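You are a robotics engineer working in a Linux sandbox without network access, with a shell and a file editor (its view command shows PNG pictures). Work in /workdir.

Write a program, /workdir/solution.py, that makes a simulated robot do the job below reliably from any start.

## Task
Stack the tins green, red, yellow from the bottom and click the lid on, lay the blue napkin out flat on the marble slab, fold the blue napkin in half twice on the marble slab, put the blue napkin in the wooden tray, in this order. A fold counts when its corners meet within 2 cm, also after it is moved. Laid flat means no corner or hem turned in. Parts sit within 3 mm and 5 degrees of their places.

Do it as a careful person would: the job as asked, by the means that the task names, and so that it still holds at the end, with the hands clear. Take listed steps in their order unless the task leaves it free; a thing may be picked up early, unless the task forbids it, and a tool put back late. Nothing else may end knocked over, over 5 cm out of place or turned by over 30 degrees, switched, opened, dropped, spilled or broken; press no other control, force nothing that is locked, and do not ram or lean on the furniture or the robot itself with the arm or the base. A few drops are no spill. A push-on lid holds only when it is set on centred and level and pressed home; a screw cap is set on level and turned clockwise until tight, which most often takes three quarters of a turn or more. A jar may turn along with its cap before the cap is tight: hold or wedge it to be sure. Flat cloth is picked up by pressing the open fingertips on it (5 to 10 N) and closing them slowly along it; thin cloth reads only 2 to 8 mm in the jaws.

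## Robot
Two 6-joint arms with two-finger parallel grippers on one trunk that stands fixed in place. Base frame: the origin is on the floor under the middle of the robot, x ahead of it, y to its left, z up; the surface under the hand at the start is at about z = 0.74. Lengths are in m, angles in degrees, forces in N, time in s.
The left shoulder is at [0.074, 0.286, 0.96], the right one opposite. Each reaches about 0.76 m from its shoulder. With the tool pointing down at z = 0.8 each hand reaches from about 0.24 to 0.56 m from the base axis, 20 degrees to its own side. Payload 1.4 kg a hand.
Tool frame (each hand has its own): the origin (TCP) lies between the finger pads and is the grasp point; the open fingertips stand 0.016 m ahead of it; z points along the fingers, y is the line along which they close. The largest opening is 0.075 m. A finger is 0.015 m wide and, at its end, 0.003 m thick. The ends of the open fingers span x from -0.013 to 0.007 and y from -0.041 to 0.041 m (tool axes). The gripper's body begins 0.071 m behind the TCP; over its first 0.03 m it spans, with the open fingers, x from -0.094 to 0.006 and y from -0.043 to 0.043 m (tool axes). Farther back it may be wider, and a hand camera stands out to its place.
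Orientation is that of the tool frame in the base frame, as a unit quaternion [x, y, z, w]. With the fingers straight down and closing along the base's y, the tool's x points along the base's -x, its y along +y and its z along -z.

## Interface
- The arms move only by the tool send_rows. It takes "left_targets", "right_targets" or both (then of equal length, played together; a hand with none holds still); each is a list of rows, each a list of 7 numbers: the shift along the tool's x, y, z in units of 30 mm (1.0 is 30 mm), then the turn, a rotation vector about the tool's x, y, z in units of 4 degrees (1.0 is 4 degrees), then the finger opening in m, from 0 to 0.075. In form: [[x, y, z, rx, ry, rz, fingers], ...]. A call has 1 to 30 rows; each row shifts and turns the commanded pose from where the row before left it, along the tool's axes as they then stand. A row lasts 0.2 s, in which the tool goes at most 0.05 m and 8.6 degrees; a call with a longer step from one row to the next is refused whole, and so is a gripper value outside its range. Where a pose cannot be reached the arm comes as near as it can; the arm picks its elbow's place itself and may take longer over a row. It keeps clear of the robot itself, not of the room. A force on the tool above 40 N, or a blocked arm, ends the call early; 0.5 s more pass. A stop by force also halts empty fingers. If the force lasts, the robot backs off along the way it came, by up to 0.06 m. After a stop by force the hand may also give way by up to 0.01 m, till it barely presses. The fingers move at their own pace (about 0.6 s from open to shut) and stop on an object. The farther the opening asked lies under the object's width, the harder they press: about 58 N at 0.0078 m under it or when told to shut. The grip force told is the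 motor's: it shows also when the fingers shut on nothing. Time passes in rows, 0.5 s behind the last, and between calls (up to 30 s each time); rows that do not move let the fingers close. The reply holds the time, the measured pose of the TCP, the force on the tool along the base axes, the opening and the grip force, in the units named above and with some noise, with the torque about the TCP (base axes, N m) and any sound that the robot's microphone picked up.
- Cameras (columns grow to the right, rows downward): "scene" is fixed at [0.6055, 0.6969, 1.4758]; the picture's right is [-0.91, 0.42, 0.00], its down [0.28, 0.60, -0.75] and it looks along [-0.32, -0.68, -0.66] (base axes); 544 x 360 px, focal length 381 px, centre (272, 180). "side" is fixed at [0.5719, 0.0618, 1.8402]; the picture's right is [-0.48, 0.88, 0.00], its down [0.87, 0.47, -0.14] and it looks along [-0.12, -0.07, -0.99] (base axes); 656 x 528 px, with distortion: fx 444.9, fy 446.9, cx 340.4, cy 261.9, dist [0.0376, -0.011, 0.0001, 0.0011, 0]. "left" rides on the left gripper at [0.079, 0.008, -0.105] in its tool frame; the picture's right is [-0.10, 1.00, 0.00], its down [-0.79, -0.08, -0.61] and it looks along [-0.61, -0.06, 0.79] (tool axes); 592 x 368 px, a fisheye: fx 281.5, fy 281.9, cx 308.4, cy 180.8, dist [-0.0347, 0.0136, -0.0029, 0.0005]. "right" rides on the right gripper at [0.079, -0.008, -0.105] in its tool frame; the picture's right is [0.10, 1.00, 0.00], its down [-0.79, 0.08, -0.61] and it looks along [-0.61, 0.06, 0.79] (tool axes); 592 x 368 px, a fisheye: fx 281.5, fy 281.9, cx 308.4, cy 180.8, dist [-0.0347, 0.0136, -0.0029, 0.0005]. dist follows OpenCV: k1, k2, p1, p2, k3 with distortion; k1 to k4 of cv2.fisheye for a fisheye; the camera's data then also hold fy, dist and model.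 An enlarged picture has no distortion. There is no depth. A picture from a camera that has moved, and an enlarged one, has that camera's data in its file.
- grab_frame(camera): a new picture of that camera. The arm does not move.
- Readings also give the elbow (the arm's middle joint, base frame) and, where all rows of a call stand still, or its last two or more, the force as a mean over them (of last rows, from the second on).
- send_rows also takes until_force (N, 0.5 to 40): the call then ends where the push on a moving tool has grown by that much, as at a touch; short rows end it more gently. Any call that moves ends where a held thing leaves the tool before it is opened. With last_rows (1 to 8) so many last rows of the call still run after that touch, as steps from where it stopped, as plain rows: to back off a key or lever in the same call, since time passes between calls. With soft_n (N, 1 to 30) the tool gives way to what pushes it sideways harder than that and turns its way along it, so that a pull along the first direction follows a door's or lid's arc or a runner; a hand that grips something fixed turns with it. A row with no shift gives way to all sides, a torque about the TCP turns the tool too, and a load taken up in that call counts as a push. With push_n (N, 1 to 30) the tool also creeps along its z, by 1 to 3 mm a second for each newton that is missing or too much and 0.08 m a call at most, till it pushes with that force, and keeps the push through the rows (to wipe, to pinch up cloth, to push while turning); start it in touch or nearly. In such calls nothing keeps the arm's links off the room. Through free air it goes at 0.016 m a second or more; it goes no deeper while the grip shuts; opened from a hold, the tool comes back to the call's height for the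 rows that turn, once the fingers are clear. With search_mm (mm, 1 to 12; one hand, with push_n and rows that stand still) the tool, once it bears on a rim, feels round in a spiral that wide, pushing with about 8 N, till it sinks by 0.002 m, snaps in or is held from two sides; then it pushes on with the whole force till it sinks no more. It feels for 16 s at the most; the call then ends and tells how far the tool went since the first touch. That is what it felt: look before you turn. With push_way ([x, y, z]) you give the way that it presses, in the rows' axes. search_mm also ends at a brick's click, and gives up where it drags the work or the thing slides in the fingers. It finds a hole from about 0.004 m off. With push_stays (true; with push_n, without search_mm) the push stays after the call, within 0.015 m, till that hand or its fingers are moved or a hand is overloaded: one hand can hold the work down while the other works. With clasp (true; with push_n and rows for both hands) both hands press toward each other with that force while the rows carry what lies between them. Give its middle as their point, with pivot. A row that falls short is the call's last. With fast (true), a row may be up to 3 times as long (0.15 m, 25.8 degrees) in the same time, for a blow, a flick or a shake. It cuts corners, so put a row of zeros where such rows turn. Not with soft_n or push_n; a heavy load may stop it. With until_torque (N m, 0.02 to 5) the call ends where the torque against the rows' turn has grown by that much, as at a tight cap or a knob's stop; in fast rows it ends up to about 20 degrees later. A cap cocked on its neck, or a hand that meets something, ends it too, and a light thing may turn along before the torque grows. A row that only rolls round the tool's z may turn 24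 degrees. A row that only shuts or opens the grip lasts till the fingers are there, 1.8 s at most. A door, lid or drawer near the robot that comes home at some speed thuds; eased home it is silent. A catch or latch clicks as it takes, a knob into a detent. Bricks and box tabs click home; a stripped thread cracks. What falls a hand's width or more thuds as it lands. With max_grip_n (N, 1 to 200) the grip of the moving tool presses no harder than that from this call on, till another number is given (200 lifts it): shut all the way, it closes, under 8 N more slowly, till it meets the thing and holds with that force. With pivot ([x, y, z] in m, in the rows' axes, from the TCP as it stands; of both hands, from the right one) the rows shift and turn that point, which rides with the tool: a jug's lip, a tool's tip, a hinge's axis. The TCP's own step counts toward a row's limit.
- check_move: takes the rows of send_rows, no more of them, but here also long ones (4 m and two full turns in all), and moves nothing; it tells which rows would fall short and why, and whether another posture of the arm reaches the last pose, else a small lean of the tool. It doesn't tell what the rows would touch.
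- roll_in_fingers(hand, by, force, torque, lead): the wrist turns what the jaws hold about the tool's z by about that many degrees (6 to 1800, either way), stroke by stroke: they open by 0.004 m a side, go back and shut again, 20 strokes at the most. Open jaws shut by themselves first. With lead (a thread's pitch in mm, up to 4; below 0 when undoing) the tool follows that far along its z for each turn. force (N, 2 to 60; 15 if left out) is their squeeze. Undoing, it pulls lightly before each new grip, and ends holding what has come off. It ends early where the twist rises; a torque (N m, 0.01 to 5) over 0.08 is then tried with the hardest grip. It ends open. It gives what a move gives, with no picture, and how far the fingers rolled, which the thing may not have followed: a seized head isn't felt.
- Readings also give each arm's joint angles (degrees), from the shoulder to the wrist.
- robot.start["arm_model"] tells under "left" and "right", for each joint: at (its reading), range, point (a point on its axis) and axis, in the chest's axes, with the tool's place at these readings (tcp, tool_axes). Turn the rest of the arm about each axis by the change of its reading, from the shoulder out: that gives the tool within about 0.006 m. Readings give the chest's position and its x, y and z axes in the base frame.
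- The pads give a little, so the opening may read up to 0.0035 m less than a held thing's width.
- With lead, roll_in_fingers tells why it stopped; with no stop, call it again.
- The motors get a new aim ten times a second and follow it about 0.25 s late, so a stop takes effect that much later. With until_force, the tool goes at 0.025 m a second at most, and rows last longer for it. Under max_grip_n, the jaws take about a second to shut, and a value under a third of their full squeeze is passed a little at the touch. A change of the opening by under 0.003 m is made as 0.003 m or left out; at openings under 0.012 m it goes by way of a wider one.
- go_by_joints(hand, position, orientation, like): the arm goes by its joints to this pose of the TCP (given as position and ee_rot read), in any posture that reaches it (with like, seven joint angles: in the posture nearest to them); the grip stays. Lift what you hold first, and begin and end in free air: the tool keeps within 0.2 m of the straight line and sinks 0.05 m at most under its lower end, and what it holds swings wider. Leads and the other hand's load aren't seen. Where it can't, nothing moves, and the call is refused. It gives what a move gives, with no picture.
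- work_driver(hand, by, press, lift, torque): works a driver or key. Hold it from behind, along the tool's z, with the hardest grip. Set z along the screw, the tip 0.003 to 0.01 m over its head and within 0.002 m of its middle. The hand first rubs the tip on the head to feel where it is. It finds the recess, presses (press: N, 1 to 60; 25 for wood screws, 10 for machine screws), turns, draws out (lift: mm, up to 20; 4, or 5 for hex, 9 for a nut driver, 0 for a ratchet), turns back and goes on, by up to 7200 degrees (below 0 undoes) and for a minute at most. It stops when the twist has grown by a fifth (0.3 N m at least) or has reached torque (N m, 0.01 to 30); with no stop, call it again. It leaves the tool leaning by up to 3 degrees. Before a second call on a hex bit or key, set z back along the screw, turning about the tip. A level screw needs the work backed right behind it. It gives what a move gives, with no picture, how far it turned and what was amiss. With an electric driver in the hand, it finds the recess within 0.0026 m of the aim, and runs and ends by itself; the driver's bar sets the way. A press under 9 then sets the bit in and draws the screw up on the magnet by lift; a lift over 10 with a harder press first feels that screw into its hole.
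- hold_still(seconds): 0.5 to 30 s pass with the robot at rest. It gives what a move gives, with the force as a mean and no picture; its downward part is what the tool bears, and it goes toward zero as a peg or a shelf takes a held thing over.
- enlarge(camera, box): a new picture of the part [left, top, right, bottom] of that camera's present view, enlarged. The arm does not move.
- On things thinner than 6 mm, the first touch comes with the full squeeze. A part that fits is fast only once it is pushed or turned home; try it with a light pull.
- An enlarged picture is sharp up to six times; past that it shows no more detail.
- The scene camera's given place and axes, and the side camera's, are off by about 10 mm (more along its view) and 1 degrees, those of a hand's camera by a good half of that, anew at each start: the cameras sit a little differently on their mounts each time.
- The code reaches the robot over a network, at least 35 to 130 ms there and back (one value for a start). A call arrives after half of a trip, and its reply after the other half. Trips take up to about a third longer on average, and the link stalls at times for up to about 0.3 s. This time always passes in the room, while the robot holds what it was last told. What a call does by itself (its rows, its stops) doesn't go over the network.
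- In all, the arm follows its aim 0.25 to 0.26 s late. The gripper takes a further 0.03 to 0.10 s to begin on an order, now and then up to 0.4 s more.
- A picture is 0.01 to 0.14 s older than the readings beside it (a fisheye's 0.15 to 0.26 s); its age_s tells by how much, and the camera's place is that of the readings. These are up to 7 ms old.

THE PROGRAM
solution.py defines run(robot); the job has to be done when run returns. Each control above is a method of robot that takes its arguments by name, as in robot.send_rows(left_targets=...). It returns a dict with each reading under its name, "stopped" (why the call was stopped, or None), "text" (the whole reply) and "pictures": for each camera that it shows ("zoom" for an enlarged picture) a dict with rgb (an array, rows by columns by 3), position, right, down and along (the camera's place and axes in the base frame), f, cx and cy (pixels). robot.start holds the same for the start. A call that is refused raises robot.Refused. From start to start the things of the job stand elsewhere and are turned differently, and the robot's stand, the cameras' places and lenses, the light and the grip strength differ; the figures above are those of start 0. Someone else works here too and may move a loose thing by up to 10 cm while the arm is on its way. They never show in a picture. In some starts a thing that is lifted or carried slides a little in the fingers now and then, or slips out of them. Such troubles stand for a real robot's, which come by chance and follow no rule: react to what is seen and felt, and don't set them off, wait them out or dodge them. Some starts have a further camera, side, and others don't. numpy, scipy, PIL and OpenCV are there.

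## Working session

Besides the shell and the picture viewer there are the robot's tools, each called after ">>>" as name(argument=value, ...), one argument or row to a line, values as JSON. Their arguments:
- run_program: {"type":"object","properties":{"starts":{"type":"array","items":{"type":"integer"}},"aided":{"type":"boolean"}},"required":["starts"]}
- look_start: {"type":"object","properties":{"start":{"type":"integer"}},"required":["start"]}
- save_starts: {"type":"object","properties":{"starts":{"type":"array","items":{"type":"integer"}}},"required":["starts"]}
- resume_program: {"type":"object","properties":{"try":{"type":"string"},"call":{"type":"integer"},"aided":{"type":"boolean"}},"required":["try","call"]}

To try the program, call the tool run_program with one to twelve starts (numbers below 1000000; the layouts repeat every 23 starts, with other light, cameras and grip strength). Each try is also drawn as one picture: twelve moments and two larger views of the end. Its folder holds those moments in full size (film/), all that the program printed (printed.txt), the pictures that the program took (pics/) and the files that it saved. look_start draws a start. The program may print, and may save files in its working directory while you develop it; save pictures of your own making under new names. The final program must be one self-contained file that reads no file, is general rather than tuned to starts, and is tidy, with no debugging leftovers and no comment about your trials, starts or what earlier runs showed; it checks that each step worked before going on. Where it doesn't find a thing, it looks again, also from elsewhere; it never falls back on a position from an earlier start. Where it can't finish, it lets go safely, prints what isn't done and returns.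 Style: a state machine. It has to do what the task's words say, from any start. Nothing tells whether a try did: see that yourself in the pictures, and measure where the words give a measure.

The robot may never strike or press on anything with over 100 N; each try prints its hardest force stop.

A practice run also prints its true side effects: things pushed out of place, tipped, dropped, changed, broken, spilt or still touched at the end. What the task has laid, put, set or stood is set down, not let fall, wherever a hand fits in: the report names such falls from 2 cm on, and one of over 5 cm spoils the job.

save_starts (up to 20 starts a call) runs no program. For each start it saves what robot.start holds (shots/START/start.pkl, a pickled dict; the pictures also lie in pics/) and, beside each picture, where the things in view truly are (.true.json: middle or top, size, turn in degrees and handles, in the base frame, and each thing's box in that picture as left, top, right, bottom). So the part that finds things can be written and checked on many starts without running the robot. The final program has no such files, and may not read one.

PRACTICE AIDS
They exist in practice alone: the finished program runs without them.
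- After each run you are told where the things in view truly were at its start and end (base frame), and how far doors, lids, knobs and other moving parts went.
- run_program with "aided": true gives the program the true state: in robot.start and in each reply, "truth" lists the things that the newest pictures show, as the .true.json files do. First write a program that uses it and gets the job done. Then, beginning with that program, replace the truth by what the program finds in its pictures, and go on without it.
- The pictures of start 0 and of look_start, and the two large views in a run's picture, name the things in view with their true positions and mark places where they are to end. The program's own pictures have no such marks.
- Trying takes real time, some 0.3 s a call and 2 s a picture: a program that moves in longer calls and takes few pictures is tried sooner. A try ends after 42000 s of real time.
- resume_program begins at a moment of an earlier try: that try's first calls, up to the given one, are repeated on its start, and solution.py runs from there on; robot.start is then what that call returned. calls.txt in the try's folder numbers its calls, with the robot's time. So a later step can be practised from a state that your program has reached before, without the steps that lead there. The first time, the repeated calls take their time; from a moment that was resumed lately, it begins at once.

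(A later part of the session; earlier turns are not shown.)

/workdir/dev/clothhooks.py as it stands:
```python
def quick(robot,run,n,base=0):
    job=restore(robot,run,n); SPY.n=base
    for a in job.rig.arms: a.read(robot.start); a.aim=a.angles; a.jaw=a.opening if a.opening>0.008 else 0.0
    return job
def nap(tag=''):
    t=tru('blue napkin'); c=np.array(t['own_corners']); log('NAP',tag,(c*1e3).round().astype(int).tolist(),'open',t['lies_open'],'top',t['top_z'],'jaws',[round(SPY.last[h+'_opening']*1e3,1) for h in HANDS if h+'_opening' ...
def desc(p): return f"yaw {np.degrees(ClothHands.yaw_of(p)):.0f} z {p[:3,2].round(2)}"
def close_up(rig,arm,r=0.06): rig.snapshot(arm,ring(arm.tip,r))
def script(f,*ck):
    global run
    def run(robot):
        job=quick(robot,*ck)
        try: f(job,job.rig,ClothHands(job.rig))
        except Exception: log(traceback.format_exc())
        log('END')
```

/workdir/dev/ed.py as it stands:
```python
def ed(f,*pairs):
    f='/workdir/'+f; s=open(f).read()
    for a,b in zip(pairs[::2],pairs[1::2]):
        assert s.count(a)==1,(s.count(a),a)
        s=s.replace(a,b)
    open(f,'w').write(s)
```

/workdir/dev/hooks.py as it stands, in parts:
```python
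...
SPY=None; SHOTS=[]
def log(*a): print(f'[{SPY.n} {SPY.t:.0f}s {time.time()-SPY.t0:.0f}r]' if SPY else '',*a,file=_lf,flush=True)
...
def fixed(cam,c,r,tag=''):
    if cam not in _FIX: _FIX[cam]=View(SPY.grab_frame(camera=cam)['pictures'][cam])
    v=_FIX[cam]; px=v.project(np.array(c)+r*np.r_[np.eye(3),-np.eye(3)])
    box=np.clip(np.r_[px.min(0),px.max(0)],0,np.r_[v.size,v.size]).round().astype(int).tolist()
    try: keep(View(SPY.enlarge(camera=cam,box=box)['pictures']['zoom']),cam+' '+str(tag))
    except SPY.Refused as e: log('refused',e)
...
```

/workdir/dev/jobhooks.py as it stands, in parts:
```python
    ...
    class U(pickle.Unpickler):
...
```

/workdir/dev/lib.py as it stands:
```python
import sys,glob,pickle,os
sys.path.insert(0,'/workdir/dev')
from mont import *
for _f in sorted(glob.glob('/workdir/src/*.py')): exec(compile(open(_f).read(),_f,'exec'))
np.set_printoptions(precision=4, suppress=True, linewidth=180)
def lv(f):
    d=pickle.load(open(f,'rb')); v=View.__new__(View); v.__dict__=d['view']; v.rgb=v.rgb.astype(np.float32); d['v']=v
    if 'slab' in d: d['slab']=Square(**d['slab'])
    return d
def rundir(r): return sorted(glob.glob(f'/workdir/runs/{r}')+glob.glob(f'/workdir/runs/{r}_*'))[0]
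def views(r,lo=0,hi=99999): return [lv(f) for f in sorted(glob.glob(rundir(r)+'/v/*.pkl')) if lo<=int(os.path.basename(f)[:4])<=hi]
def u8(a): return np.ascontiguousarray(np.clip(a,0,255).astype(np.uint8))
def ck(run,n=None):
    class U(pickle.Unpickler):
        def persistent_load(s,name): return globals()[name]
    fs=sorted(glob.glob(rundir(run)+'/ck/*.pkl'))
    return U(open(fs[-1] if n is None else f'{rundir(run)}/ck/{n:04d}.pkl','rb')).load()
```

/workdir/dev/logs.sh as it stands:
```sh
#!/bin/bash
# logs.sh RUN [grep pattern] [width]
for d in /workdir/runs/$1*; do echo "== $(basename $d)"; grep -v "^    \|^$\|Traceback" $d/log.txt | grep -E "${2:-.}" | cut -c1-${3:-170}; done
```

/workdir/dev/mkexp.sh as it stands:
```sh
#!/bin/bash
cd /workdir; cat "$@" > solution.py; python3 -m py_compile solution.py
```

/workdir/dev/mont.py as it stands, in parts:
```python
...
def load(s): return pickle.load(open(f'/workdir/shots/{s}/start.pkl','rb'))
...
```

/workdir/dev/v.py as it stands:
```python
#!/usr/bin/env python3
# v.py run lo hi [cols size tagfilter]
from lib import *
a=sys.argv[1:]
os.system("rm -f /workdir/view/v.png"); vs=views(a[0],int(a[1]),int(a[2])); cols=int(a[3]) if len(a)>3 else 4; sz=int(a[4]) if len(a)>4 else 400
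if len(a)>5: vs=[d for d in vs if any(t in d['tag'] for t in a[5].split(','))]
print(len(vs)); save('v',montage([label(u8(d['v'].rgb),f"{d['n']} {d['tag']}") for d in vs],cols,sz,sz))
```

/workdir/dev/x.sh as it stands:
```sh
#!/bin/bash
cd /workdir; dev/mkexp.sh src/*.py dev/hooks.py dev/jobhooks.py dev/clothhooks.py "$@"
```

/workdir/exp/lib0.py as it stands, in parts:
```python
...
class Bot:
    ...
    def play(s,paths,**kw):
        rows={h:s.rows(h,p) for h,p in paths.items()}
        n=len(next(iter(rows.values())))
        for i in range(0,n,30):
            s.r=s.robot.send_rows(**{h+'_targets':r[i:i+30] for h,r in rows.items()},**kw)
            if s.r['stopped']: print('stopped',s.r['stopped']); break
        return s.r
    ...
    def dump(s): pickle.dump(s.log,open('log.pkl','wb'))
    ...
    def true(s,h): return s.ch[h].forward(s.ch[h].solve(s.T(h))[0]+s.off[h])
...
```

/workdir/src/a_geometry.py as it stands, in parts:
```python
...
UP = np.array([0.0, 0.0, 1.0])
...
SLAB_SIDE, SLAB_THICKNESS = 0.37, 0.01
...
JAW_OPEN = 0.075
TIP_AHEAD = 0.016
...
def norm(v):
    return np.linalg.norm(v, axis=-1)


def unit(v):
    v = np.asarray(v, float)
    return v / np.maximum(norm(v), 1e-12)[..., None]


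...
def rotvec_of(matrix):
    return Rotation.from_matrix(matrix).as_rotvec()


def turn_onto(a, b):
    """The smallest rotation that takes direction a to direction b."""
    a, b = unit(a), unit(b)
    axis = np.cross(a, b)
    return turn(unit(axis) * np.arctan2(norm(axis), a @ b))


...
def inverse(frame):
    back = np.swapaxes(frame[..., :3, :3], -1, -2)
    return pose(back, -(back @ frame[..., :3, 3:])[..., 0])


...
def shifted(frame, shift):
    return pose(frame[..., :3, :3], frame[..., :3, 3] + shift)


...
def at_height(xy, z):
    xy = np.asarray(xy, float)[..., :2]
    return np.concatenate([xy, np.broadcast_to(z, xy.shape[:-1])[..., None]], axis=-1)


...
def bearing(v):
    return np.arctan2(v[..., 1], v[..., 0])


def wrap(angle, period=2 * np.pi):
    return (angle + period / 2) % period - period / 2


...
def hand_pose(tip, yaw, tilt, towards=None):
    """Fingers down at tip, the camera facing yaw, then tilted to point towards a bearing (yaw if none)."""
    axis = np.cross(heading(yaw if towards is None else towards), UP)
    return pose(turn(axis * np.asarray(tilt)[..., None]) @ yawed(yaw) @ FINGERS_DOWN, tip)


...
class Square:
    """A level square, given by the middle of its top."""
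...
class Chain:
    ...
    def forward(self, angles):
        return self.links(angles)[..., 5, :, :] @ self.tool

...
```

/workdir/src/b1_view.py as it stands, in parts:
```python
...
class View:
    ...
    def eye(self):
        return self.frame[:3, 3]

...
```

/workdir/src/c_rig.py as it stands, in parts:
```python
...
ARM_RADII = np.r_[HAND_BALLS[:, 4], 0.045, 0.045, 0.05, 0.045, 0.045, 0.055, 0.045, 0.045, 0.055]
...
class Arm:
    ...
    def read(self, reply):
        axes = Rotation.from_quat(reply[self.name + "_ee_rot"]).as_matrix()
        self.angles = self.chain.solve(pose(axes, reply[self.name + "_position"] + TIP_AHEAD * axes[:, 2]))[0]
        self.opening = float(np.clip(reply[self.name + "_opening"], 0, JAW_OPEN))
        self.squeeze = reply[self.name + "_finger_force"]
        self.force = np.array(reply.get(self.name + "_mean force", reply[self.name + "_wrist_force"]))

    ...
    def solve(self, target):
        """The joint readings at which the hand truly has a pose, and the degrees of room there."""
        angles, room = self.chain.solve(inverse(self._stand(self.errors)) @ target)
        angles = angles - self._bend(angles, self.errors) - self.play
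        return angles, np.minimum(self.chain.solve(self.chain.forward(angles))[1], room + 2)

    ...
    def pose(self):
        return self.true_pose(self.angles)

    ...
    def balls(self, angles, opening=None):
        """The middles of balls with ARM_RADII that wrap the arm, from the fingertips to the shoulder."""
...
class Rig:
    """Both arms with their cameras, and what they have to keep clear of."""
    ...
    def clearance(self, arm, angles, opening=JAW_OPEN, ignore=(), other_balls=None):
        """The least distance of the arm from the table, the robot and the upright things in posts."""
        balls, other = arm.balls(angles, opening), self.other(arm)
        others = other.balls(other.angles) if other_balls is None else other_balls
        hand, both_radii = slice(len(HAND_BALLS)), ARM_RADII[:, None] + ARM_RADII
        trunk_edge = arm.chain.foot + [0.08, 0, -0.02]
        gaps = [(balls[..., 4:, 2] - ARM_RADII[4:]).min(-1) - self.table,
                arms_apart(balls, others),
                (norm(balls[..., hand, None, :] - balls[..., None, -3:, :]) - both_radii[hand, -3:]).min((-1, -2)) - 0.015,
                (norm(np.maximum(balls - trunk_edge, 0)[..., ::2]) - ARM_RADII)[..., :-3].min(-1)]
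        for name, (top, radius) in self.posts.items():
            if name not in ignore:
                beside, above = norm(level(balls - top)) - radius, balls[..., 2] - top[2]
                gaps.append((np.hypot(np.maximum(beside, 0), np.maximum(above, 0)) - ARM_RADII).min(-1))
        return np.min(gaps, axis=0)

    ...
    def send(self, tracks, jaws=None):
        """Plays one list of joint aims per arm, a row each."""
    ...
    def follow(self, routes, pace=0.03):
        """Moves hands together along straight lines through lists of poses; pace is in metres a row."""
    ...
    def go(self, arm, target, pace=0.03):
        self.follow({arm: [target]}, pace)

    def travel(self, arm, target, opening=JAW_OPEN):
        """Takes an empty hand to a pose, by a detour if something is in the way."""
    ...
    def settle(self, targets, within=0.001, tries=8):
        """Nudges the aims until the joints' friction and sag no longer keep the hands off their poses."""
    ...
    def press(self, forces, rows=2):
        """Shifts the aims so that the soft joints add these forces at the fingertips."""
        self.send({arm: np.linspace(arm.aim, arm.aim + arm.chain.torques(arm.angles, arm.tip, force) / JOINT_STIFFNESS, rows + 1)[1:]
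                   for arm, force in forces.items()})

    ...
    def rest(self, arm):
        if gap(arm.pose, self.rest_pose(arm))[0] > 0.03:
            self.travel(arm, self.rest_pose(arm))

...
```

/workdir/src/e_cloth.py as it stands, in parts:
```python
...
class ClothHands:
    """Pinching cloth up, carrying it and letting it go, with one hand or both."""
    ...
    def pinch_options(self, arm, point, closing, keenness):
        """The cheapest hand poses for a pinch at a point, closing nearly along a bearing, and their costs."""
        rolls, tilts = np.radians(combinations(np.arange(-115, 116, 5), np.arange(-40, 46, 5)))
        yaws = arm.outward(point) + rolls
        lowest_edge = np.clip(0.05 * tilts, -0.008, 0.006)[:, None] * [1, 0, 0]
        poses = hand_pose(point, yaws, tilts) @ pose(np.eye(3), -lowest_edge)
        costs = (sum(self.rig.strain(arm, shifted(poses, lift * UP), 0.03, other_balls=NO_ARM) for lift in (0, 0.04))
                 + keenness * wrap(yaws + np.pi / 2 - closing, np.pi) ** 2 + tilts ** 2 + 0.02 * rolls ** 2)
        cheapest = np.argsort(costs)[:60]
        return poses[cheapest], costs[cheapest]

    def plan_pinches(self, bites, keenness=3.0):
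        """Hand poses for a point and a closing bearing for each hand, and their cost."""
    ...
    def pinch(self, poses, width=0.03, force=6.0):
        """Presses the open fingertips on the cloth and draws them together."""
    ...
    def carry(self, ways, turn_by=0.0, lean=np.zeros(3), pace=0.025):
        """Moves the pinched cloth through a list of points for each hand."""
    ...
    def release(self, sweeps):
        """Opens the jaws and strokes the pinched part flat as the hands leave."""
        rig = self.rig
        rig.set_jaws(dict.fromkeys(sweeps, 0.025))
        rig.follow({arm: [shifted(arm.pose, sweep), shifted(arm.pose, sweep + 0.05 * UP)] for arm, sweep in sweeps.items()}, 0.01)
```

View /workdir/view/v.png

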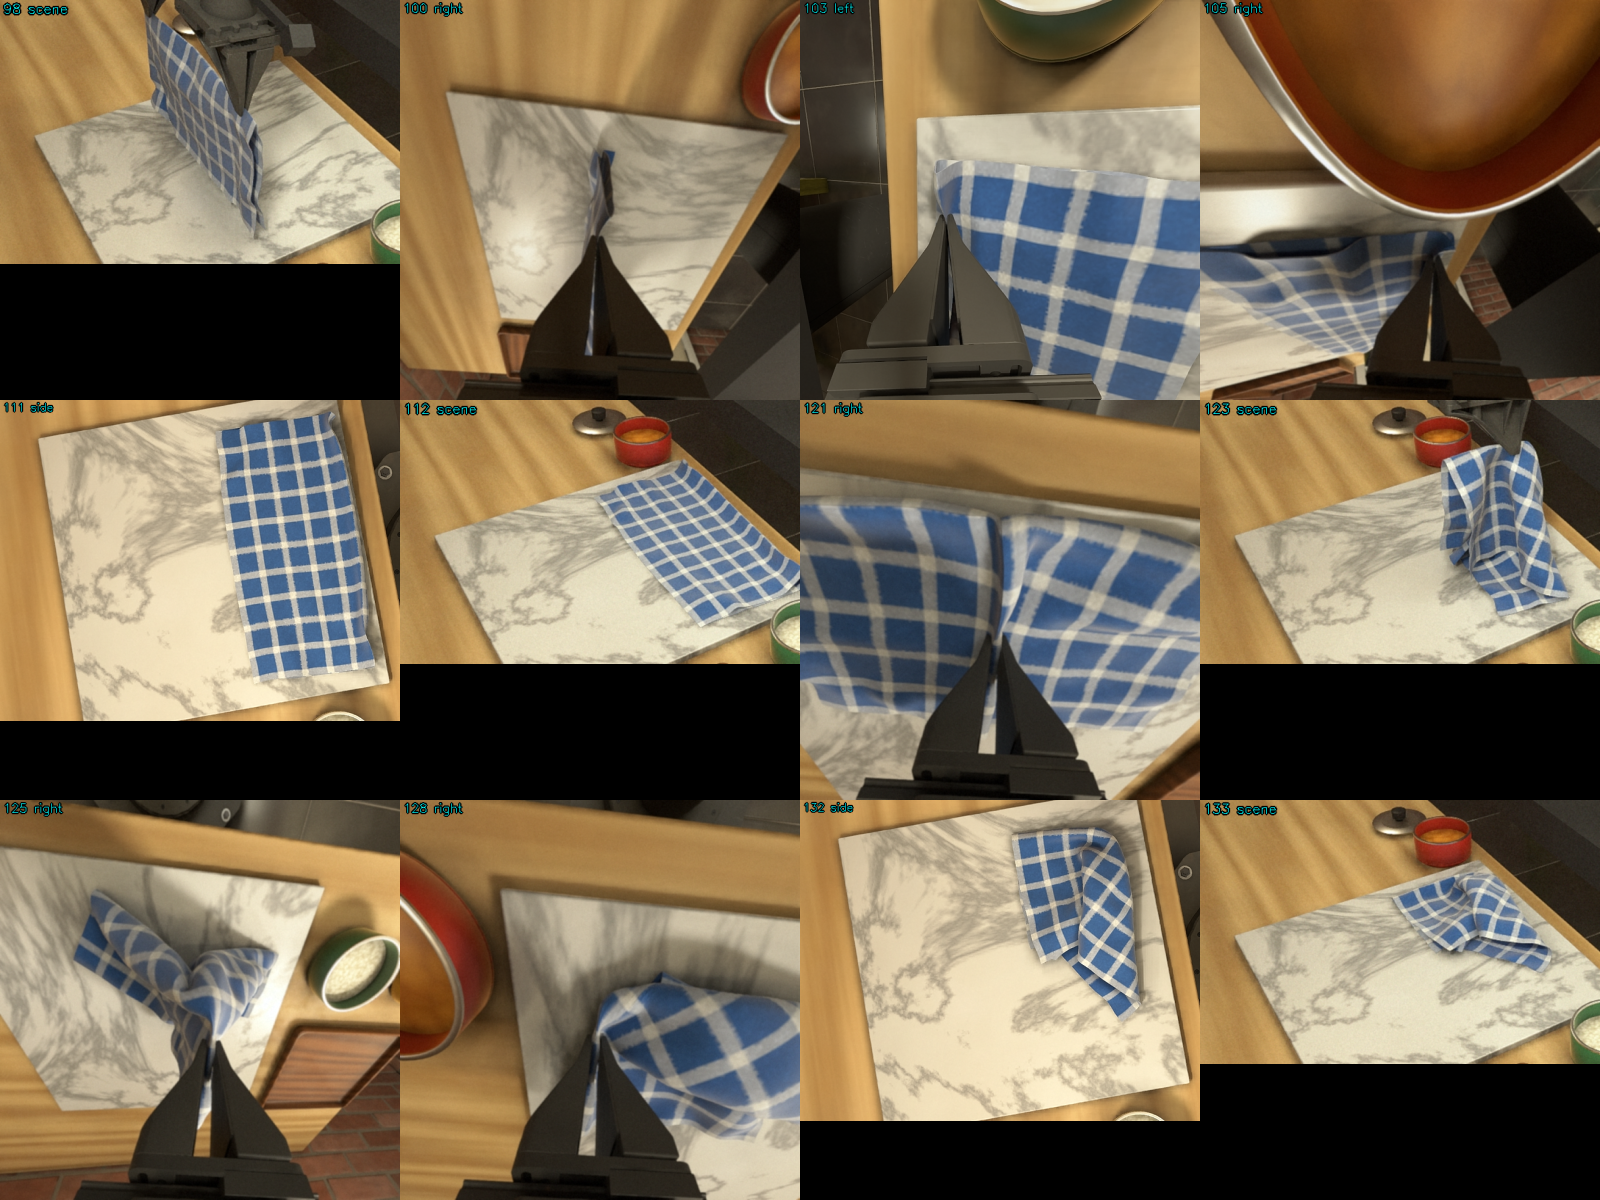

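```bash
cd /workdir && cp exp/d1.py exp/d4.py && cat >> src/e_cloth.py <<'E'

    def smooth(self, arm, point, outward):
        """Pins the cloth at a point with one fingertip while the other sweeps outward just above it."""
        rig = self.rig
        start = self.plan_pinches({arm: (point + 0.03 * outward, bearing(outward))})[0][arm]
        outward = start[:3, 1] * np.sign(start[:3, 1] @ outward)
        start = pose(turn_onto(outward, outward + 0.05 * UP) @ start[:3, :3], start[:3, 3] - 0.03 * outward + 0.005 * UP)
        rig.travel(arm, shifted(start, 0.04 * UP), 0.004)
        rig.go(arm, start, 0.015)
        rig.settle({arm: start}, 0.0015, 3)
        rig.press({arm: -6 * UP})
        openings = np.linspace(0.011, JAW_OPEN, 12)
        track = arm.solve(shifted(start, openings[:, None] / 2 * (outward + 0.05 * UP)))[0]
        rig.send({arm: track + arm.aim - arm.solve(start)[0]}, {arm: openings})
        rig.go(arm, shifted(arm.pose, 0.05 * UP), 0.015)
E
cat > exp/d1.py <<'E'
def f(job,rig,H):
    L,R=rig.arms; X,Y,Z=rig.slab.centre; ex,ey=np.eye(3)[:2]
    rig.posts={'mast':rig.posts['mast'],'r0':(np.array([0.258,-0.249,0.79]),0.045),'g0':(np.array([0.3,0.24,0.79]),0.045)}
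    def sc():
        for a in rig.arms: rig.rest(a)
        fixed('side',rig.slab.centre,0.2); fixed('scene',rig.slab.centre,0.2); nap()
    sc()
    for a,s in ((L,1),(R,-1)):
        H.smooth(a,np.array([0.285,Y+s*0.115,Z]),unit([-1,0.6*s,0])); close_up(rig,a,0.08); nap()
    sc()
    for a,s in ((L,1),(R,-1)):
        H.smooth(a,np.array([0.265,Y+s*0.115,Z]),unit([-1,s,0])); close_up(rig,a,0.08); nap()
    sc()
script(f,'015_start1',409,108)
E
dev/x.sh exp/d1.py
cat >> dev/lib.py <<'E'
import json
def things(s): 
    T={}
    for f in glob.glob(f'/workdir/shots/{s}/pics/*.true.json'): T.update({t['name']:t for t in json.load(open(f))['things']})
    return T
class FakeRobot:
    def __init__(s,n): s.start=load(n)
def fake(n):
    rig=Rig(FakeRobot(n)); T=things(n); rig.slab=Square(np.array(T['marble slab']['top']),0.0,SLAB_SIDE)
    g=np.array(T['green tiffin tin']['centre']); rig.posts['lid']=(at_height(g,0.871),0.045); rig.posts['knob']=(at_height(g,0.888),0.013)
    return rig,T
E
cat > /tmp/a.py <<'E'
import sys; sys.path.insert(0,'/workdir/dev')
from lib import *
ex,ey=np.eye(3)[:2]
for n in range(23):
    rig,T=fake(n); H=ClothHands(rig); L,R=rig.arms; S=rig.slab.centre; out=[]
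    for m,d,h in [(S-0.015*ex,ey,0.13),(S-0.09*ex,ex,0.06),(S-0.015*ex,ex,0.13),(S-0.015*ex,ey,0.06)]:
        cl=bearing(d)+np.pi/2
        P,c=min((H.plan_pinches({L:(m+s*h*d,cl),R:(m-s*h*d,cl)}) for s in (1,-1)),key=lambda r:r[1])
        out.append(f"{c:4.1f} "+'/'.join(f"{abs(np.degrees(wrap(bearing(p[:3,1])-cl,np.pi))):2.0f}" for p in P.values()))
    print(n,S[:2],np.round(np.array(T['green tiffin tin']['centre'])-S,2)[:2],np.round(np.array(T['lunch tray']['top'])-S,2)[:2],' | '.join(out))
E
python3 /tmp/a.py
```

```text
0 [ 0.46 -0.06] [-0.12  0.27] [0.08 0.31]  0.1  1/ 1 |  inf  1/ 1 |  0.4 10/ 0 |  0.9  2/ 0
1 [ 0.41 -0.01] [-0.11  0.25] [0.09 0.33]  0.1  2/ 1 |  1.3 18/12 |  0.5 13/ 7 |  inf  2/ 1
2 [ 0.41 -0.01] [-0.15  0.23] [0.07 0.31]  0.1  2/ 1 |  1.3 18/12 |  0.5 13/ 7 |  inf  2/ 1
3 [ 0.41 -0.01] [-0.14  0.26] [0.05 0.32]  0.1  2/ 1 |  1.3 18/12 |  0.5 14/ 7 |  inf  2/ 1
4 [0.36 0.14] [-0.06  0.27] [0.15 0.32]  0.2  6/ 3 |  inf  1/ 9 |  1.0  1/19 |  1.1  1/ 2
5 [0.41 0.19] [-0.14  0.25] [0.1  0.32]  0.1  2/ 2 |  inf  1/ 2 |  0.9  3/ 3 |  1.1  3/ 2
6 [ 0.41 -0.01] [-0.1   0.27] [0.09 0.33]  0.1  2/ 1 |  1.3 18/12 |  0.5 13/ 7 |  inf  2/ 1
7 [0.46 0.29] [-0.12  0.23] [0.07 0.31]  0.4  3/ 0 |  2.6 12/32 |  2.3  1/32 |  1.1  2/11
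8 [0.41 0.19] [-0.17  0.24] [0.13 0.32]  0.1  2/ 2 |  inf  1/ 2 |  0.9  3/ 3 |  1.1  3/ 2
9 [ 0.36 -0.06] [-0.11  0.23] [0.14 0.33]  0.1  1/ 1 |  inf  2/ 2 |  1.1 18/10 |  inf  1/ 3
10 [0.41 0.29] [-0.12  0.27] [0.09 0.32]  0.2  0/ 1 |  4.6  3/56 |  3.9  1/56 |  0.8  3/ 2
11 [0.36 0.24] [-0.16  0.23] [0.08 0.33]  0.1  1/ 0 |  5.7  7/56 |  2.1  2/41 |  1.0  0/ 1
12 [0.41 0.29] [-0.15  0.26] [0.07 0.32]  0.2  0/ 1 |  4.6  3/56 |  3.9  1/56 |  0.8  3/ 2
13 [0.46 0.04] [-0.12  0.28] [0.08 0.33]  0.1  1/ 1 |  1.4 20/16 |  0.5  7/12 |  1.0  2/ 1
14 [ 0.46 -0.06] [-0.13  0.26] [0.16 0.31]  0.1  1/ 1 |  inf  1/ 1 |  0.4 10/ 0 |  0.9  3/ 5
15 [0.41 0.29] [-0.12  0.25] [0.06 0.31]  0.3  5/ 1 |  4.6  3/56 |  3.9  1/56 |  0.8  3/ 2
16 [ 0.51 -0.01] [-0.14  0.26] [0.08 0.32]  0.1  3/ 0 |  inf  1/ 1 |  1.6  5/ 7 |  0.7  0/ 3
17 [ 0.51 -0.11] [-0.11  0.26] [0.1  0.33]  0.1  2/ 2 |  1.4 11/14 |  0.8 12/ 9 |  0.8  1/ 2
18 [0.36 0.04] [-0.13  0.26] [0.08 0.33]  0.1  0/ 1 |  inf  1/ 1 |  1.3 13/24 |  inf  0/ 0
19 [0.46 0.04] [-0.16  0.25] [0.03 0.32]  0.1  1/ 1 |  inf  0/ 1 |  0.5  7/12 |  1.0  2/ 1
20 [ 0.51 -0.01] [-0.12  0.27] [0.07 0.31]  0.1  3/ 0 |  inf  1/ 1 |  1.6  5/ 7 |  0.7  0/ 3
21 [ 0.41 -0.01] [-0.11  0.27] [0.08 0.33]  0.1  2/ 1 |  1.3 18/12 |  0.5 13/ 7 |  inf  2/ 1
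22 [ 0.41 -0.01] [-0.13  0.27] [0.07 0.31]  0.1  2/ 1 |  1.4 18/12 |  0.5 13/ 7 |  inf  2/ 1
```

>>> resume_program(
  try="021_start1",
  call=108,
  aided=true,
)

```text
start 1: the program ran to its end; ended at 175 s after 11 calls; force stops 0; side effects: lunch napkin is still touched; picture: runs/023_start1/film.png
truly, at the start (base frame, m): green tiffin tin middle [0.3, 0.24, 0.763], turned -172.0 degrees; red tiffin tin middle [0.258, -0.249, 0.763], turned -91.0 degrees; yellow tiffin tin middle [0.304, 0.374, 0.763], turned -49.0 degrees; tiffin lid middle [0.275, -0.375, 0.754], turned -51.0 degrees; blue napkin middle [0.548, -0.281, 0.763], its own corners [[0.548, -0.266, 0.741], [0.613, -0.341, 0.743], [0.574, -0.261, 0.79], [0.461, -0.209, 0.741]], 17% lying open; marble slab top [0.41, -0.01, 0.75], turned -90.0 degrees; lunch tray top [0.501, 0.319, 0.745], turned -91.0 degrees; wooden tray middle [0.501, 0.319, 0.751], turned -91.0 degrees
truly, at the end (base frame, m): green tiffin tin middle [0.3, 0.24, 0.763], turned -172.0 degrees; red tiffin tin middle [0.258, -0.249, 0.763], turned -91.0 degrees; yellow tiffin tin middle [0.304, 0.374, 0.763], turned -49.0 degrees; tiffin lid middle [0.275, -0.375, 0.754], turned -51.0 degrees; blue napkin middle [0.364, -0.003, 0.753], its own corners [[0.228, 0.125, 0.752], [0.514, 0.144, 0.751], [0.503, -0.167, 0.751], [0.286, -0.131, 0.76]], 81% lying open; marble slab top [0.41, -0.01, 0.75], turned -90.0 degrees; lunch tray top [0.501, 0.319, 0.745], turned -91.0 degrees; wooden tray middle [0.501, 0.319, 0.751], turned -91.0 degrees
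```

```bash
cd /workdir && dev/logs.sh 023 . 160; python3 dev/v.py 023 88 999 5 320
```

```text
== 023_start1
06:28:15
[114 163s 6r] NAP  [[264, 125, 770], [514, 144, 751], [508, -168, 751], [267, -150, 753]] open 0.84 top 0.77 jaws []
[119 175s 25r]   REPLY send_rows None ["left hand out of reach, approached as far as the arm can: row 11 (row 11: the arm would meet the robot's body; short by 
  File "solution.py", line 1476, in run
  File "solution.py", line 1487, in f
  File "solution.py", line 1334, in smooth
  File "solution.py", line 720, in send
<run_path>.Setback: the arm was stopped: out of reach
[119 175s 25r] END
2
```

View /workdir/view/v.png

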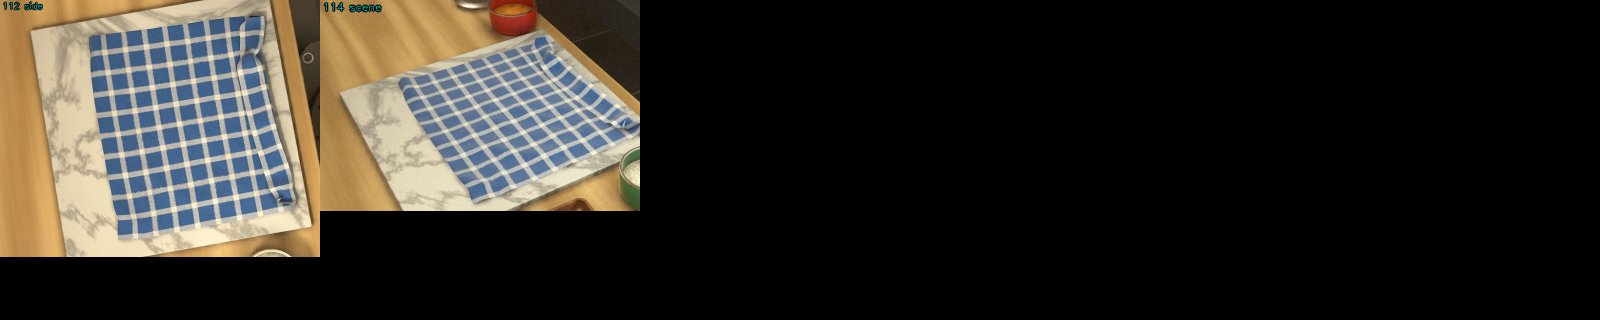

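```bash
cd /workdir && cp exp/d1.py exp/d5.py && cat > exp/d1.py <<'E'
def f(job,rig,H):
    L,R=rig.arms; rig.posts={'mast':rig.posts['mast']}
    for a in rig.arms: rig.rest(a)
    out=[]; U=rig.random.uniform
    for a in rig.arms:
        s=np.sign(a.chain.foot[1]); rig.travel(a,hand_pose(np.array([0.4,0.2*s,0.86]),-0.3*s,0.1))
        n=20000; tips=np.c_[U(0.15,0.36,n),s*U(-0.25,0.5,n),U(0.72,0.95,n)]; o=a.outward(tips)
        P=hand_pose(tips,o+U(-2,2,n),U(0,0.9,n),o+U(-2,2,n)); ang,room=a.chain.solve(P); ok=room>3; P,ang=P[ok],ang[ok]
        cl=rig.clearance(a,ang); ok=(cl>-0.02)&(cl<0.06); P,ang,cl=P[ok][:200],ang[ok][:200],cl[ok][:200]
        for q,c in zip(ang,cl):
            poses=a.chain.forward(np.linspace(a.aim,q,4))@pose(np.eye(3),-TIP_AHEAD*UP); st=inverse(poses[:-1])@poses[1:]
            rows=np.c_[st[:,:3,3]/0.03,np.degrees(rotvec_of(st[:,:3,:3]))/4,[0.075]*3]
            t=SPY._r.check_move(**{a.name+'_targets':rows.tolist()})['text']; out.append((a.name,q,c,t))
        rig.rest(a)
    pickle.dump(out,open('probe.pkl','wb'))
script(f,'015_start1',409,0)
E
dev/x.sh exp/d1.py
```

```text
(no output)
```

>>> run_program(
  starts=[1],
  aided=true,
)

```text
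start 1: the program ran to its end; ended at 54 s after 406 calls; force stops 0; side effects: none; picture: runs/024_start1/film.png
truly, at the start (base frame, m): green tiffin tin middle [0.3, 0.24, 0.763], turned -172.0 degrees; red tiffin tin middle [0.258, -0.249, 0.763], turned -91.0 degrees; yellow tiffin tin middle [0.304, 0.374, 0.763], turned -49.0 degrees; tiffin lid middle [0.275, -0.375, 0.754], turned -51.0 degrees; blue napkin middle [0.548, -0.281, 0.763], its own corners [[0.548, -0.266, 0.741], [0.613, -0.341, 0.743], [0.574, -0.261, 0.79], [0.461, -0.209, 0.741]], 17% lying open; marble slab top [0.41, -0.01, 0.75], turned -90.0 degrees; lunch tray top [0.501, 0.319, 0.745], turned -91.0 degrees; wooden tray middle [0.501, 0.319, 0.751], turned -91.0 degrees
truly, at the end (base frame, m): green tiffin tin middle [0.3, 0.24, 0.763], turned -172.0 degrees; red tiffin tin middle [0.258, -0.249, 0.763], turned -91.0 degrees; yellow tiffin tin middle [0.304, 0.374, 0.763], turned -49.0 degrees; tiffin lid middle [0.275, -0.375, 0.754], turned -51.0 degrees; blue napkin middle [0.548, -0.281, 0.763], its own corners [[0.548, -0.266, 0.741], [0.613, -0.341, 0.743], [0.574, -0.261, 0.79], [0.461, -0.209, 0.741]], 17% lying open; marble slab top [0.41, -0.01, 0.75], turned -90.0 degrees; lunch tray top [0.501, 0.319, 0.745], turned -91.0 degrees; wooden tray middle [0.501, 0.319, 0.751], turned -91.0 degrees
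```

```bash
cd /workdir && dev/logs.sh 024 . 160; cat > /tmp/b.py <<'E'
import sys; sys.path.insert(0,'/workdir/dev')
from lib import *
import re
job,_=ck('015_start1'); A={a.name:a for a in job.rig.arms}
O=pickle.load(open(rundir('024')+'/probe.pkl','rb'))
print(collections.Counter(tuple(sorted(set(re.findall(r'row \d: ([^;]*);',t)))) for *_,t in O))
for n,q,c,t in sorted(O,key=lambda o:-o[2]):
    if 'row 3:' in t and c>0:
        b=A[n].balls(q,0.075); i=(b[:-3,0]-ARM_RADII[:-3]).argmin(); print(n,round(c,3),i,b[i].round(3),t[t.index('row 3:'):][25:70])
E
python3 /tmp/b.py | head -40
```

```text
== 024_start1
06:29:35
[6 54s 59r] END
Counter({(): 330, ("the arm would meet the robot's body",): 70})
right 0.024 15 [ 0.173 -0.344  1.204]  the robot's body; short by 0.007 m and 1.0 d
left 0.022 15 [0.149 0.036 1.013]  the robot's body; short by 0.009 m and 2.0 d
left 0.02 15 [0.12  0.221 1.212]  the robot's body; short by 0.005 m and 4.0 d
left 0.019 15 [0.137 0.064 1.093]  the robot's body; short by 0.013 m and 3.0 d
left 0.018 15 [0.083 0.292 1.224]  the robot's body; short by 0.008 m and 3.0 d
right 0.015 15 [ 0.059 -0.3    1.223]  the robot's body; short by 0.014 m and 3.0 d
right 0.014 15 [ 0.164 -0.273  1.209]  the robot's body; short by 0.011 m and 1.0 d
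right 0.013 15 [ 0.009 -0.31   1.214]  the robot's body; short by 0.013 m and 4.0 d
right 0.011 15 [ 0.109 -0.246  1.219]  the robot's body; short by 0.017 m and 3.0 d
right 0.011 15 [ 0.087 -0.3    1.224]  the robot's body; short by 0.015 m and 2.0 d
right 0.011 15 [ 0.027 -0.321  1.217]  the robot's body; short by 0.014 m and 5.0 d
left 0.011 15 [0.144 0.128 1.16 ]  the robot's body; short by 0.018 m and 2.0 d
left 0.01 15 [0.053 0.298 1.223]  the robot's body; short by 0.009 m and 3.0 d
right 0.009 15 [ 0.133 -0.059  1.085]  the robot's body; short by 0.048 m and 12.0 
right 0.008 15 [ 0.027 -0.324  1.217]  the robot's body; short by 0.013 m and 2.0 d
left 0.007 15 [0.13  0.139 1.174]  the robot's body; short by 0.021 m and 1.0 d
left 0.007 15 [0.047 0.286 1.221]  the robot's body; short by 0.008 m and 0.0 d
right 0.006 15 [ 0.129 -0.276  1.218]  the robot's body; short by 0.028 m and 9.0 d
left 0.006 15 [0.133 0.139 1.172]  the robot's body; short by 0.006 m and 1.0 d
right 0.006 15 [ 0.158 -0.057  1.066]  the robot's body; short by 0.009 m and 1.0 d
left 0.006 15 [0.094 0.32  1.223]  the robot's body; short by 0.043 m and 15.0 
right 0.005 15 [ 0.187 -0.218  1.189]  the robot's body; short by 0.006 m and 2.0 d
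left 0.005 15 [0.152 0.178 1.188]  the robot's body; short by 0.01 m and 3.0 de
left 0.004 15 [0.144 0.044 1.047]  the robot's body; short by 0.025 m and 5.0 d
right 0.004 15 [ 0.151 -0.163  1.181]  the robot's body; short by 0.026 m and 3.0 d
right 0.004 15 [ 0.125 -0.094  1.136]  the robot's body; short by 0.019 m and 8.0 d
right 0.002 15 [ 0.061 -0.298  1.223]  the robot's body; short by 0.019 m and 2.0 d
right 0.002 15 [ 0.15 -0.16  1.18]  the robot's body; short by 0.029 m and 2.0 d
right 0.001 15 [ 0.157 -0.079  1.103]  the robot's body; short by 0.029 m and 3.0 d
right 0.001 15 [ 0.17  -0.117  1.139]  the robot's body; short by 0.036 m and 6.0 d
right 0.0 15 [ 0.1   -0.257  1.221]  the robot's body; short by 0.023 m and 7.0 d
left 0.0 15 [0.136 0.224 1.209]  the robot's body; short by 0.016 m and 9.0 d
```

```bash
cd /workdir && cat > /tmp/b.py <<'E'
import sys; sys.path.insert(0,'/workdir/dev')
from lib import *
import re
job,_=ck('015_start1'); A={a.name:a for a in job.rig.arms}
for a in A.values(): a.errors[:]=0; a.SAG=a.SAG*0; a.play[:]=0
O=pickle.load(open(rundir('024')+'/probe.pkl','rb'))
B=np.array([A[n].balls(q,0.075) for n,q,c,t in O]); hit=np.array(['row 3:' in t for *_,t in O]); print(A['left'].chain.foot)
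res=[]
for x,z,y in itertools.product(np.arange(0.12,0.2,0.005),np.arange(0.86,0.98,0.01),(0.36,0.4,0.45,1)):
    b=B.copy(); b[...,1]=abs(b[...,1])
    d=(norm(np.maximum(b-[x,y,z],0))-ARM_RADII)[:,:-3]
    res.append((((d.min(1)<0)!=hit).sum(),x,z,y,d))
res.sort(key=lambda r:r[0]); print([np.round(r[:4],3).tolist() for r in res[:6]])
d=res[0][4]
for i in np.flatnonzero((d.min(1)<0)!=hit): print(hit[i],d[i].min().round(3),d[i].argmin(),B[i,d[i].argmin()].round(2))
E
python3 /tmp/b.py | head -40
```

```text
[0.06  0.3   0.919]
[[12.0, 0.155, 0.86, 0.4], [12.0, 0.16, 0.86, 0.36], [12.0, 0.16, 0.86, 0.4], [12.0, 0.16, 0.86, 0.45], [13.0, 0.155, 0.86, 0.36], [13.0, 0.155, 0.86, 0.45]]
True 0.004 6 [ 0.18 -0.18  0.84]
False -0.003 11 [ 0.2  -0.04  0.87]
True 0.003 5 [0.18 0.31 0.85]
True 0.001 1 [0.15 0.37 0.87]
False -0.003 8 [0.18 0.15 0.86]
True 0.023 0 [0.16 0.43 0.86]
True 0.003 4 [ 0.18 -0.05  0.87]
True 0.004 6 [ 0.18 -0.18  0.81]
False -0.01 8 [0.17 0.16 0.86]
False -0.01 8 [ 0.15 -0.38  0.87]
False -0.005 8 [0.14 0.03 0.88]
True 0.006 1 [ 0.17 -0.41  0.84]
```

```bash
cd /workdir && python3 - <<'E'
import sys; sys.path.insert(0,'dev')
from ed import ed
ed('src/c_rig.py','[0.08, 0, -0.02]','[0.11, 0, -0.05]')
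ed('src/e_cloth.py','np.arange(-115, 116, 5), np.arange(-40, 46, 5)','np.arange(-112, 113, 8), np.arange(-42, 46, 6)','[:60]','[:120]')
E
cat > exp/d1.py <<'E'
def f(job,rig,H):
    L,R=rig.arms; X,Y,Z=rig.slab.centre; ex,ey=np.eye(3)[:2]
    rig.posts['r0']=(np.array([0.258,-0.249,0.79]),0.045)
    def sc(c=rig.slab.centre+0.03*UP): fixed('scene',c,0.2)
    def done(sw,at=rig.slab.centre):
        H.release(sw); nap('released')
        for a in rig.arms: rig.rest(a)
        fixed('side',at,0.2); sc(at); return at_height(nap(),Z)
    def way(d,pts,pace=0.02,lean=0*ex): H.carry({a:[at_height(T[a]+d*u,Z+z) for u,z in pts] for a in T},0,lean,pace); log([desc(a.pose) for a in rig.arms])
    fixed('side',rig.slab.centre,0.2); c=at_height(nap(),Z); c[2,0]=0.254
    P,cost=H.plan_pinches({L:((c[0]+c[3])/2-0.03*ex,np.pi/2),R:((c[1]+c[2])/2+0.03*ex,np.pi/2)}); log([desc(p) for p in P.values()],cost)
    H.pinch(P,0.034); nap('pinched')
    T={a:a.tip for a in P}
    way(ey,[(0.09,0.16)]); nap('hung')
    way(ey,[(0.04,0.115),(-0.08,0.012),(-0.09,0.006)],lean=0.6*ey); nap('laid')
    c=done({a:-0.01*ey+0.01*UP for a in T})
    P,cost=H.plan_pinches({L:(c.mean(0)-0.022*ey,0.0),R:(c.mean(0)-0.135*ey,0.0)}); log([desc(p) for p in P.values()],cost)
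    H.pinch(P,0.045,8); nap('pinched')
    for a in P: close_up(rig,a,0.14)
    T={a:a.tip for a in P}
    way(ex,[(0.08,0.16)]); nap('hung'); sc(); close_up(rig,R,0.1)
    way(ex,[(0.03,0.11),(-0.08,0.014),(-0.09,0.008)],lean=0.6*ex); nap('laid')
    c=done({a:-0.01*ex+0.01*UP for a in T})
script(f,'015_start1',409,84)
E
dev/x.sh exp/d1.py
```

```text
(no output)
```

>>> resume_program(
  try="017_start1",
  call=84,
  aided=true,
)

```text
start 1: the program ran to its end; ended at 158 s after 16 calls; force stops 0; side effects: lunch napkin is still touched; picture: runs/025_start1/film.png
truly, at the start (base frame, m): green tiffin tin middle [0.3, 0.24, 0.763], turned -172.0 degrees; red tiffin tin middle [0.258, -0.249, 0.763], turned -91.0 degrees; yellow tiffin tin middle [0.304, 0.374, 0.763], turned -49.0 degrees; tiffin lid middle [0.275, -0.375, 0.754], turned -51.0 degrees; blue napkin middle [0.548, -0.281, 0.763], its own corners [[0.548, -0.266, 0.741], [0.613, -0.341, 0.743], [0.574, -0.261, 0.79], [0.461, -0.209, 0.741]], 17% lying open; marble slab top [0.41, -0.01, 0.75], turned -90.0 degrees; lunch tray top [0.501, 0.319, 0.745], turned -91.0 degrees; wooden tray middle [0.501, 0.319, 0.751], turned -91.0 degrees
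truly, at the end (base frame, m): green tiffin tin middle [0.3, 0.24, 0.763], turned -172.0 degrees; red tiffin tin middle [0.258, -0.249, 0.763], turned -91.0 degrees; yellow tiffin tin middle [0.304, 0.374, 0.763], turned -49.0 degrees; tiffin lid middle [0.275, -0.375, 0.754], turned -51.0 degrees; blue napkin middle [0.408, -0.035, 0.752], its own corners [[0.562, 0.046, 0.752], [0.25, 0.045, 0.751], [0.247, 0.018, 0.751], [0.561, 0.033, 0.751]], 52% lying open; marble slab top [0.41, -0.01, 0.75], turned -90.0 degrees; lunch tray top [0.501, 0.319, 0.745], turned -91.0 degrees; wooden tray middle [0.501, 0.319, 0.751], turned -91.0 degrees
```

```bash
cd /workdir && dev/logs.sh 025 . 160; python3 dev/v.py 025 88 999 4 400
```

```text
== 025_start1
06:31:07
[86 121s 1r] NAP  [[558, 150, 754], [251, 142, 751], [267, -161, 765], [563, -162, 751]] open 0.96 top 0.765 jaws []
[86 121s 2r] ['yaw -17 z [ 0.39 -0.12 -0.91]', 'yaw 157 z [-0.19  0.08 -0.98]'] 1.0554231571186792
[97 149s 58r] NAP pinched [[559, 132, 754], [246, 130, 751], [257, -137, 764], [561, -149, 751]] open 0.88 top 0.769 jaws [1.7, 1.9]
[98 152s 71r] ['yaw -16 z [ 0.3  -0.14 -0.94]', 'yaw 156 z [-0.05  0.41 -0.91]']
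[98 152s 71r] NAP hung [[558, 89, 759], [257, 111, 762], [258, 79, 775], [556, 54, 762]] open 0.11 top 0.918 jaws [1.7, 1.7]
[99 157s 88r] ['yaw -1 z [ 0.54 -0.12 -0.83]', 'yaw 141 z [-0.07  0.58 -0.81]']
[99 157s 88r] NAP laid [[561, 46, 752], [249, 45, 751], [246, 18, 751], [561, 33, 751]] open 0.5 top 0.775 jaws [1.7, 1.7]
  File "solution.py", line 1476, in run
  File "solution.py", line 1494, in f
  File "solution.py", line 1484, in done
  File "solution.py", line 1320, in release
  File "solution.py", line 743, in follow
<run_path>.Setback: the left arm cannot follow its way
[100 158s 91r] END
0Traceback (most recent call last):
  File "/workdir/dev/v.py", line 7, in <module>
    print(len(vs)); save('v',montage([label(u8(d['v'].rgb),f"{d['n']} {d['tag']}") for d in vs],cols,sz,sz))
                    ~~~~^^^^^^^^^^^^^^^^^^^^^^^^^^^^^^^^^^^^^^^^^^^^^^^^^^^^^^^^^^^^^^^^^^^^^^^^^^^^^^^^^^^^
  File "/workdir/dev/mont.py", line 13, in save
    def save(n,im): cv2.imwrite(f'/workdir/view/{n}.png',im[...,::-1] if im.ndim==3 else im)
                    ~~~~~~~~~~~^^^^^^^^^^^^^^^^^^^^^^^^^^^^^^^^^^^^^^^^^^^^^^^^^^^^^^^^^^^^^
cv2.error: OpenCV(4.12.0) /io/opencv/modules/imgcodecs/src/loadsave.cpp:1146: error: (-215:Assertion failed) !_img.empty() in function 'imwrite'
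```

View /workdir/view/v.png

```text
The path /workdir/view/v.png does not exist. Please provide a valid path.
```

```bash
cd /workdir && python3 - <<'E'
import sys; sys.path.insert(0,'dev')
from ed import ed
ed('src/e_cloth.py','''        rig.follow({arm: [shifted(arm.pose, sweep), shifted(arm.pose, sweep + 0.05 * UP)] for arm, sweep in sweeps.items()}, 0.01)''',
'''        rig.follow({arm: [shifted(arm.pose, -0.035 * arm.pose[:3, 2]), shifted(arm.pose, 0.02 * UP - 0.05 * arm.pose[:3, 2])]
                    for arm in sweeps}, 0.012)''')
s=open('exp/d1.py').read(); open('exp/d6.py','w').write(s)
a=s.index("    P,cost=H.plan_pinches({L:((c[0]"); b=s.index("    c=done(")
open('exp/d1.py','w').write((s[:a]+'    T=rig.arms\n'+s[b:]).replace('409,84','409,99'))
E
dev/x.sh exp/d1.py
```

```text
(no output)
```

>>> resume_program(
  try="025_start1",
  call=99,
  aided=true,
)

```text
start 1: the program ran to its end; ended at 213 s after 35 calls; force stops 0; side effects: none; picture: runs/026_start1/film.png
truly, at the start (base frame, m): green tiffin tin middle [0.3, 0.24, 0.763], turned -172.0 degrees; red tiffin tin middle [0.258, -0.249, 0.763], turned -91.0 degrees; yellow tiffin tin middle [0.304, 0.374, 0.763], turned -49.0 degrees; tiffin lid middle [0.275, -0.375, 0.754], turned -51.0 degrees; blue napkin middle [0.548, -0.281, 0.763], its own corners [[0.548, -0.266, 0.741], [0.613, -0.341, 0.743], [0.574, -0.261, 0.79], [0.461, -0.209, 0.741]], 17% lying open; marble slab top [0.41, -0.01, 0.75], turned -90.0 degrees; lunch tray top [0.501, 0.319, 0.745], turned -91.0 degrees; wooden tray middle [0.501, 0.319, 0.751], turned -91.0 degrees
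truly, at the end (base frame, m): green tiffin tin middle [0.3, 0.24, 0.763], turned -172.0 degrees; red tiffin tin middle [0.258, -0.249, 0.763], turned -91.0 degrees; yellow tiffin tin middle [0.304, 0.374, 0.763], turned -49.0 degrees; tiffin lid middle [0.275, -0.375, 0.754], turned -51.0 degrees; blue napkin middle [0.375, -0.042, 0.758], its own corners [[0.461, 0.049, 0.752], [0.419, 0.026, 0.75], [0.41, -0.031, 0.751], [0.476, 0.004, 0.751]], 29% lying open; marble slab top [0.41, -0.01, 0.75], turned -90.0 degrees; lunch tray top [0.501, 0.319, 0.745], turned -91.0 degrees; wooden tray middle [0.501, 0.319, 0.751], turned -91.0 degrees
```

```bash
cd /workdir && dev/logs.sh 026 . 160; python3 dev/v.py 026 102 999 4 400 2>&1 | tail -1
```

```text
== 026_start1
06:35:04
[101 157s 2r] NAP  [[561, 46, 752], [249, 45, 751], [246, 18, 751], [561, 33, 751]] open 0.5 top 0.775 jaws []
[103 160s 8r] NAP released [[562, 46, 752], [250, 45, 751], [248, 18, 751], [562, 33, 751]] open 0.52 top 0.767 jaws [24.7, 24.7]
[108 170s 15r] NAP  [[562, 46, 752], [250, 45, 751], [248, 18, 751], [562, 33, 751]] open 0.52 top 0.767 jaws []
[108 170s 15r] ['yaw -88 z [ 0.02 -0.5  -0.87]', 'yaw -82 z [-0.07  0.49 -0.87]'] 0.860386011740943
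[118 190s 56r] NAP pinched [[547, 47, 752], [269, 47, 751], [264, 20, 751], [546, 34, 751]] open 0.46 top 0.775 jaws [8.2, 2.2]
[123 196s 77r] ['yaw -88 z [ 0.13 -0.41 -0.9 ]', 'yaw -82 z [ 0.05  0.58 -0.81]']
[123 196s 77r] NAP hung [[490, 62, 767], [458, 44, 774], [451, -21, 751], [496, 31, 751]] open 0.1 top 0.92 jaws [8.2, 2.2]
[127 202s 96r] ['yaw -88 z [ 0.42 -0.1  -0.9 ]', 'yaw -82 z [-0.46  0.3  -0.84]']
[127 202s 96r] NAP laid [[457, 49, 752], [418, 26, 750], [409, -32, 751], [473, 5, 751]] open 0.27 top 0.777 jaws [8.4, 2.2]
[129 204s 105r] NAP released [[461, 49, 752], [419, 26, 750], [410, -31, 751], [476, 4, 751]] open 0.29 top 0.779 jaws [25.2, 25.2]
[134 212s 111r] NAP  [[461, 49, 752], [419, 26, 750], [410, -31, 751], [476, 4, 751]] open 0.29 top 0.779 jaws []
[134 212s 111r] END
8
```

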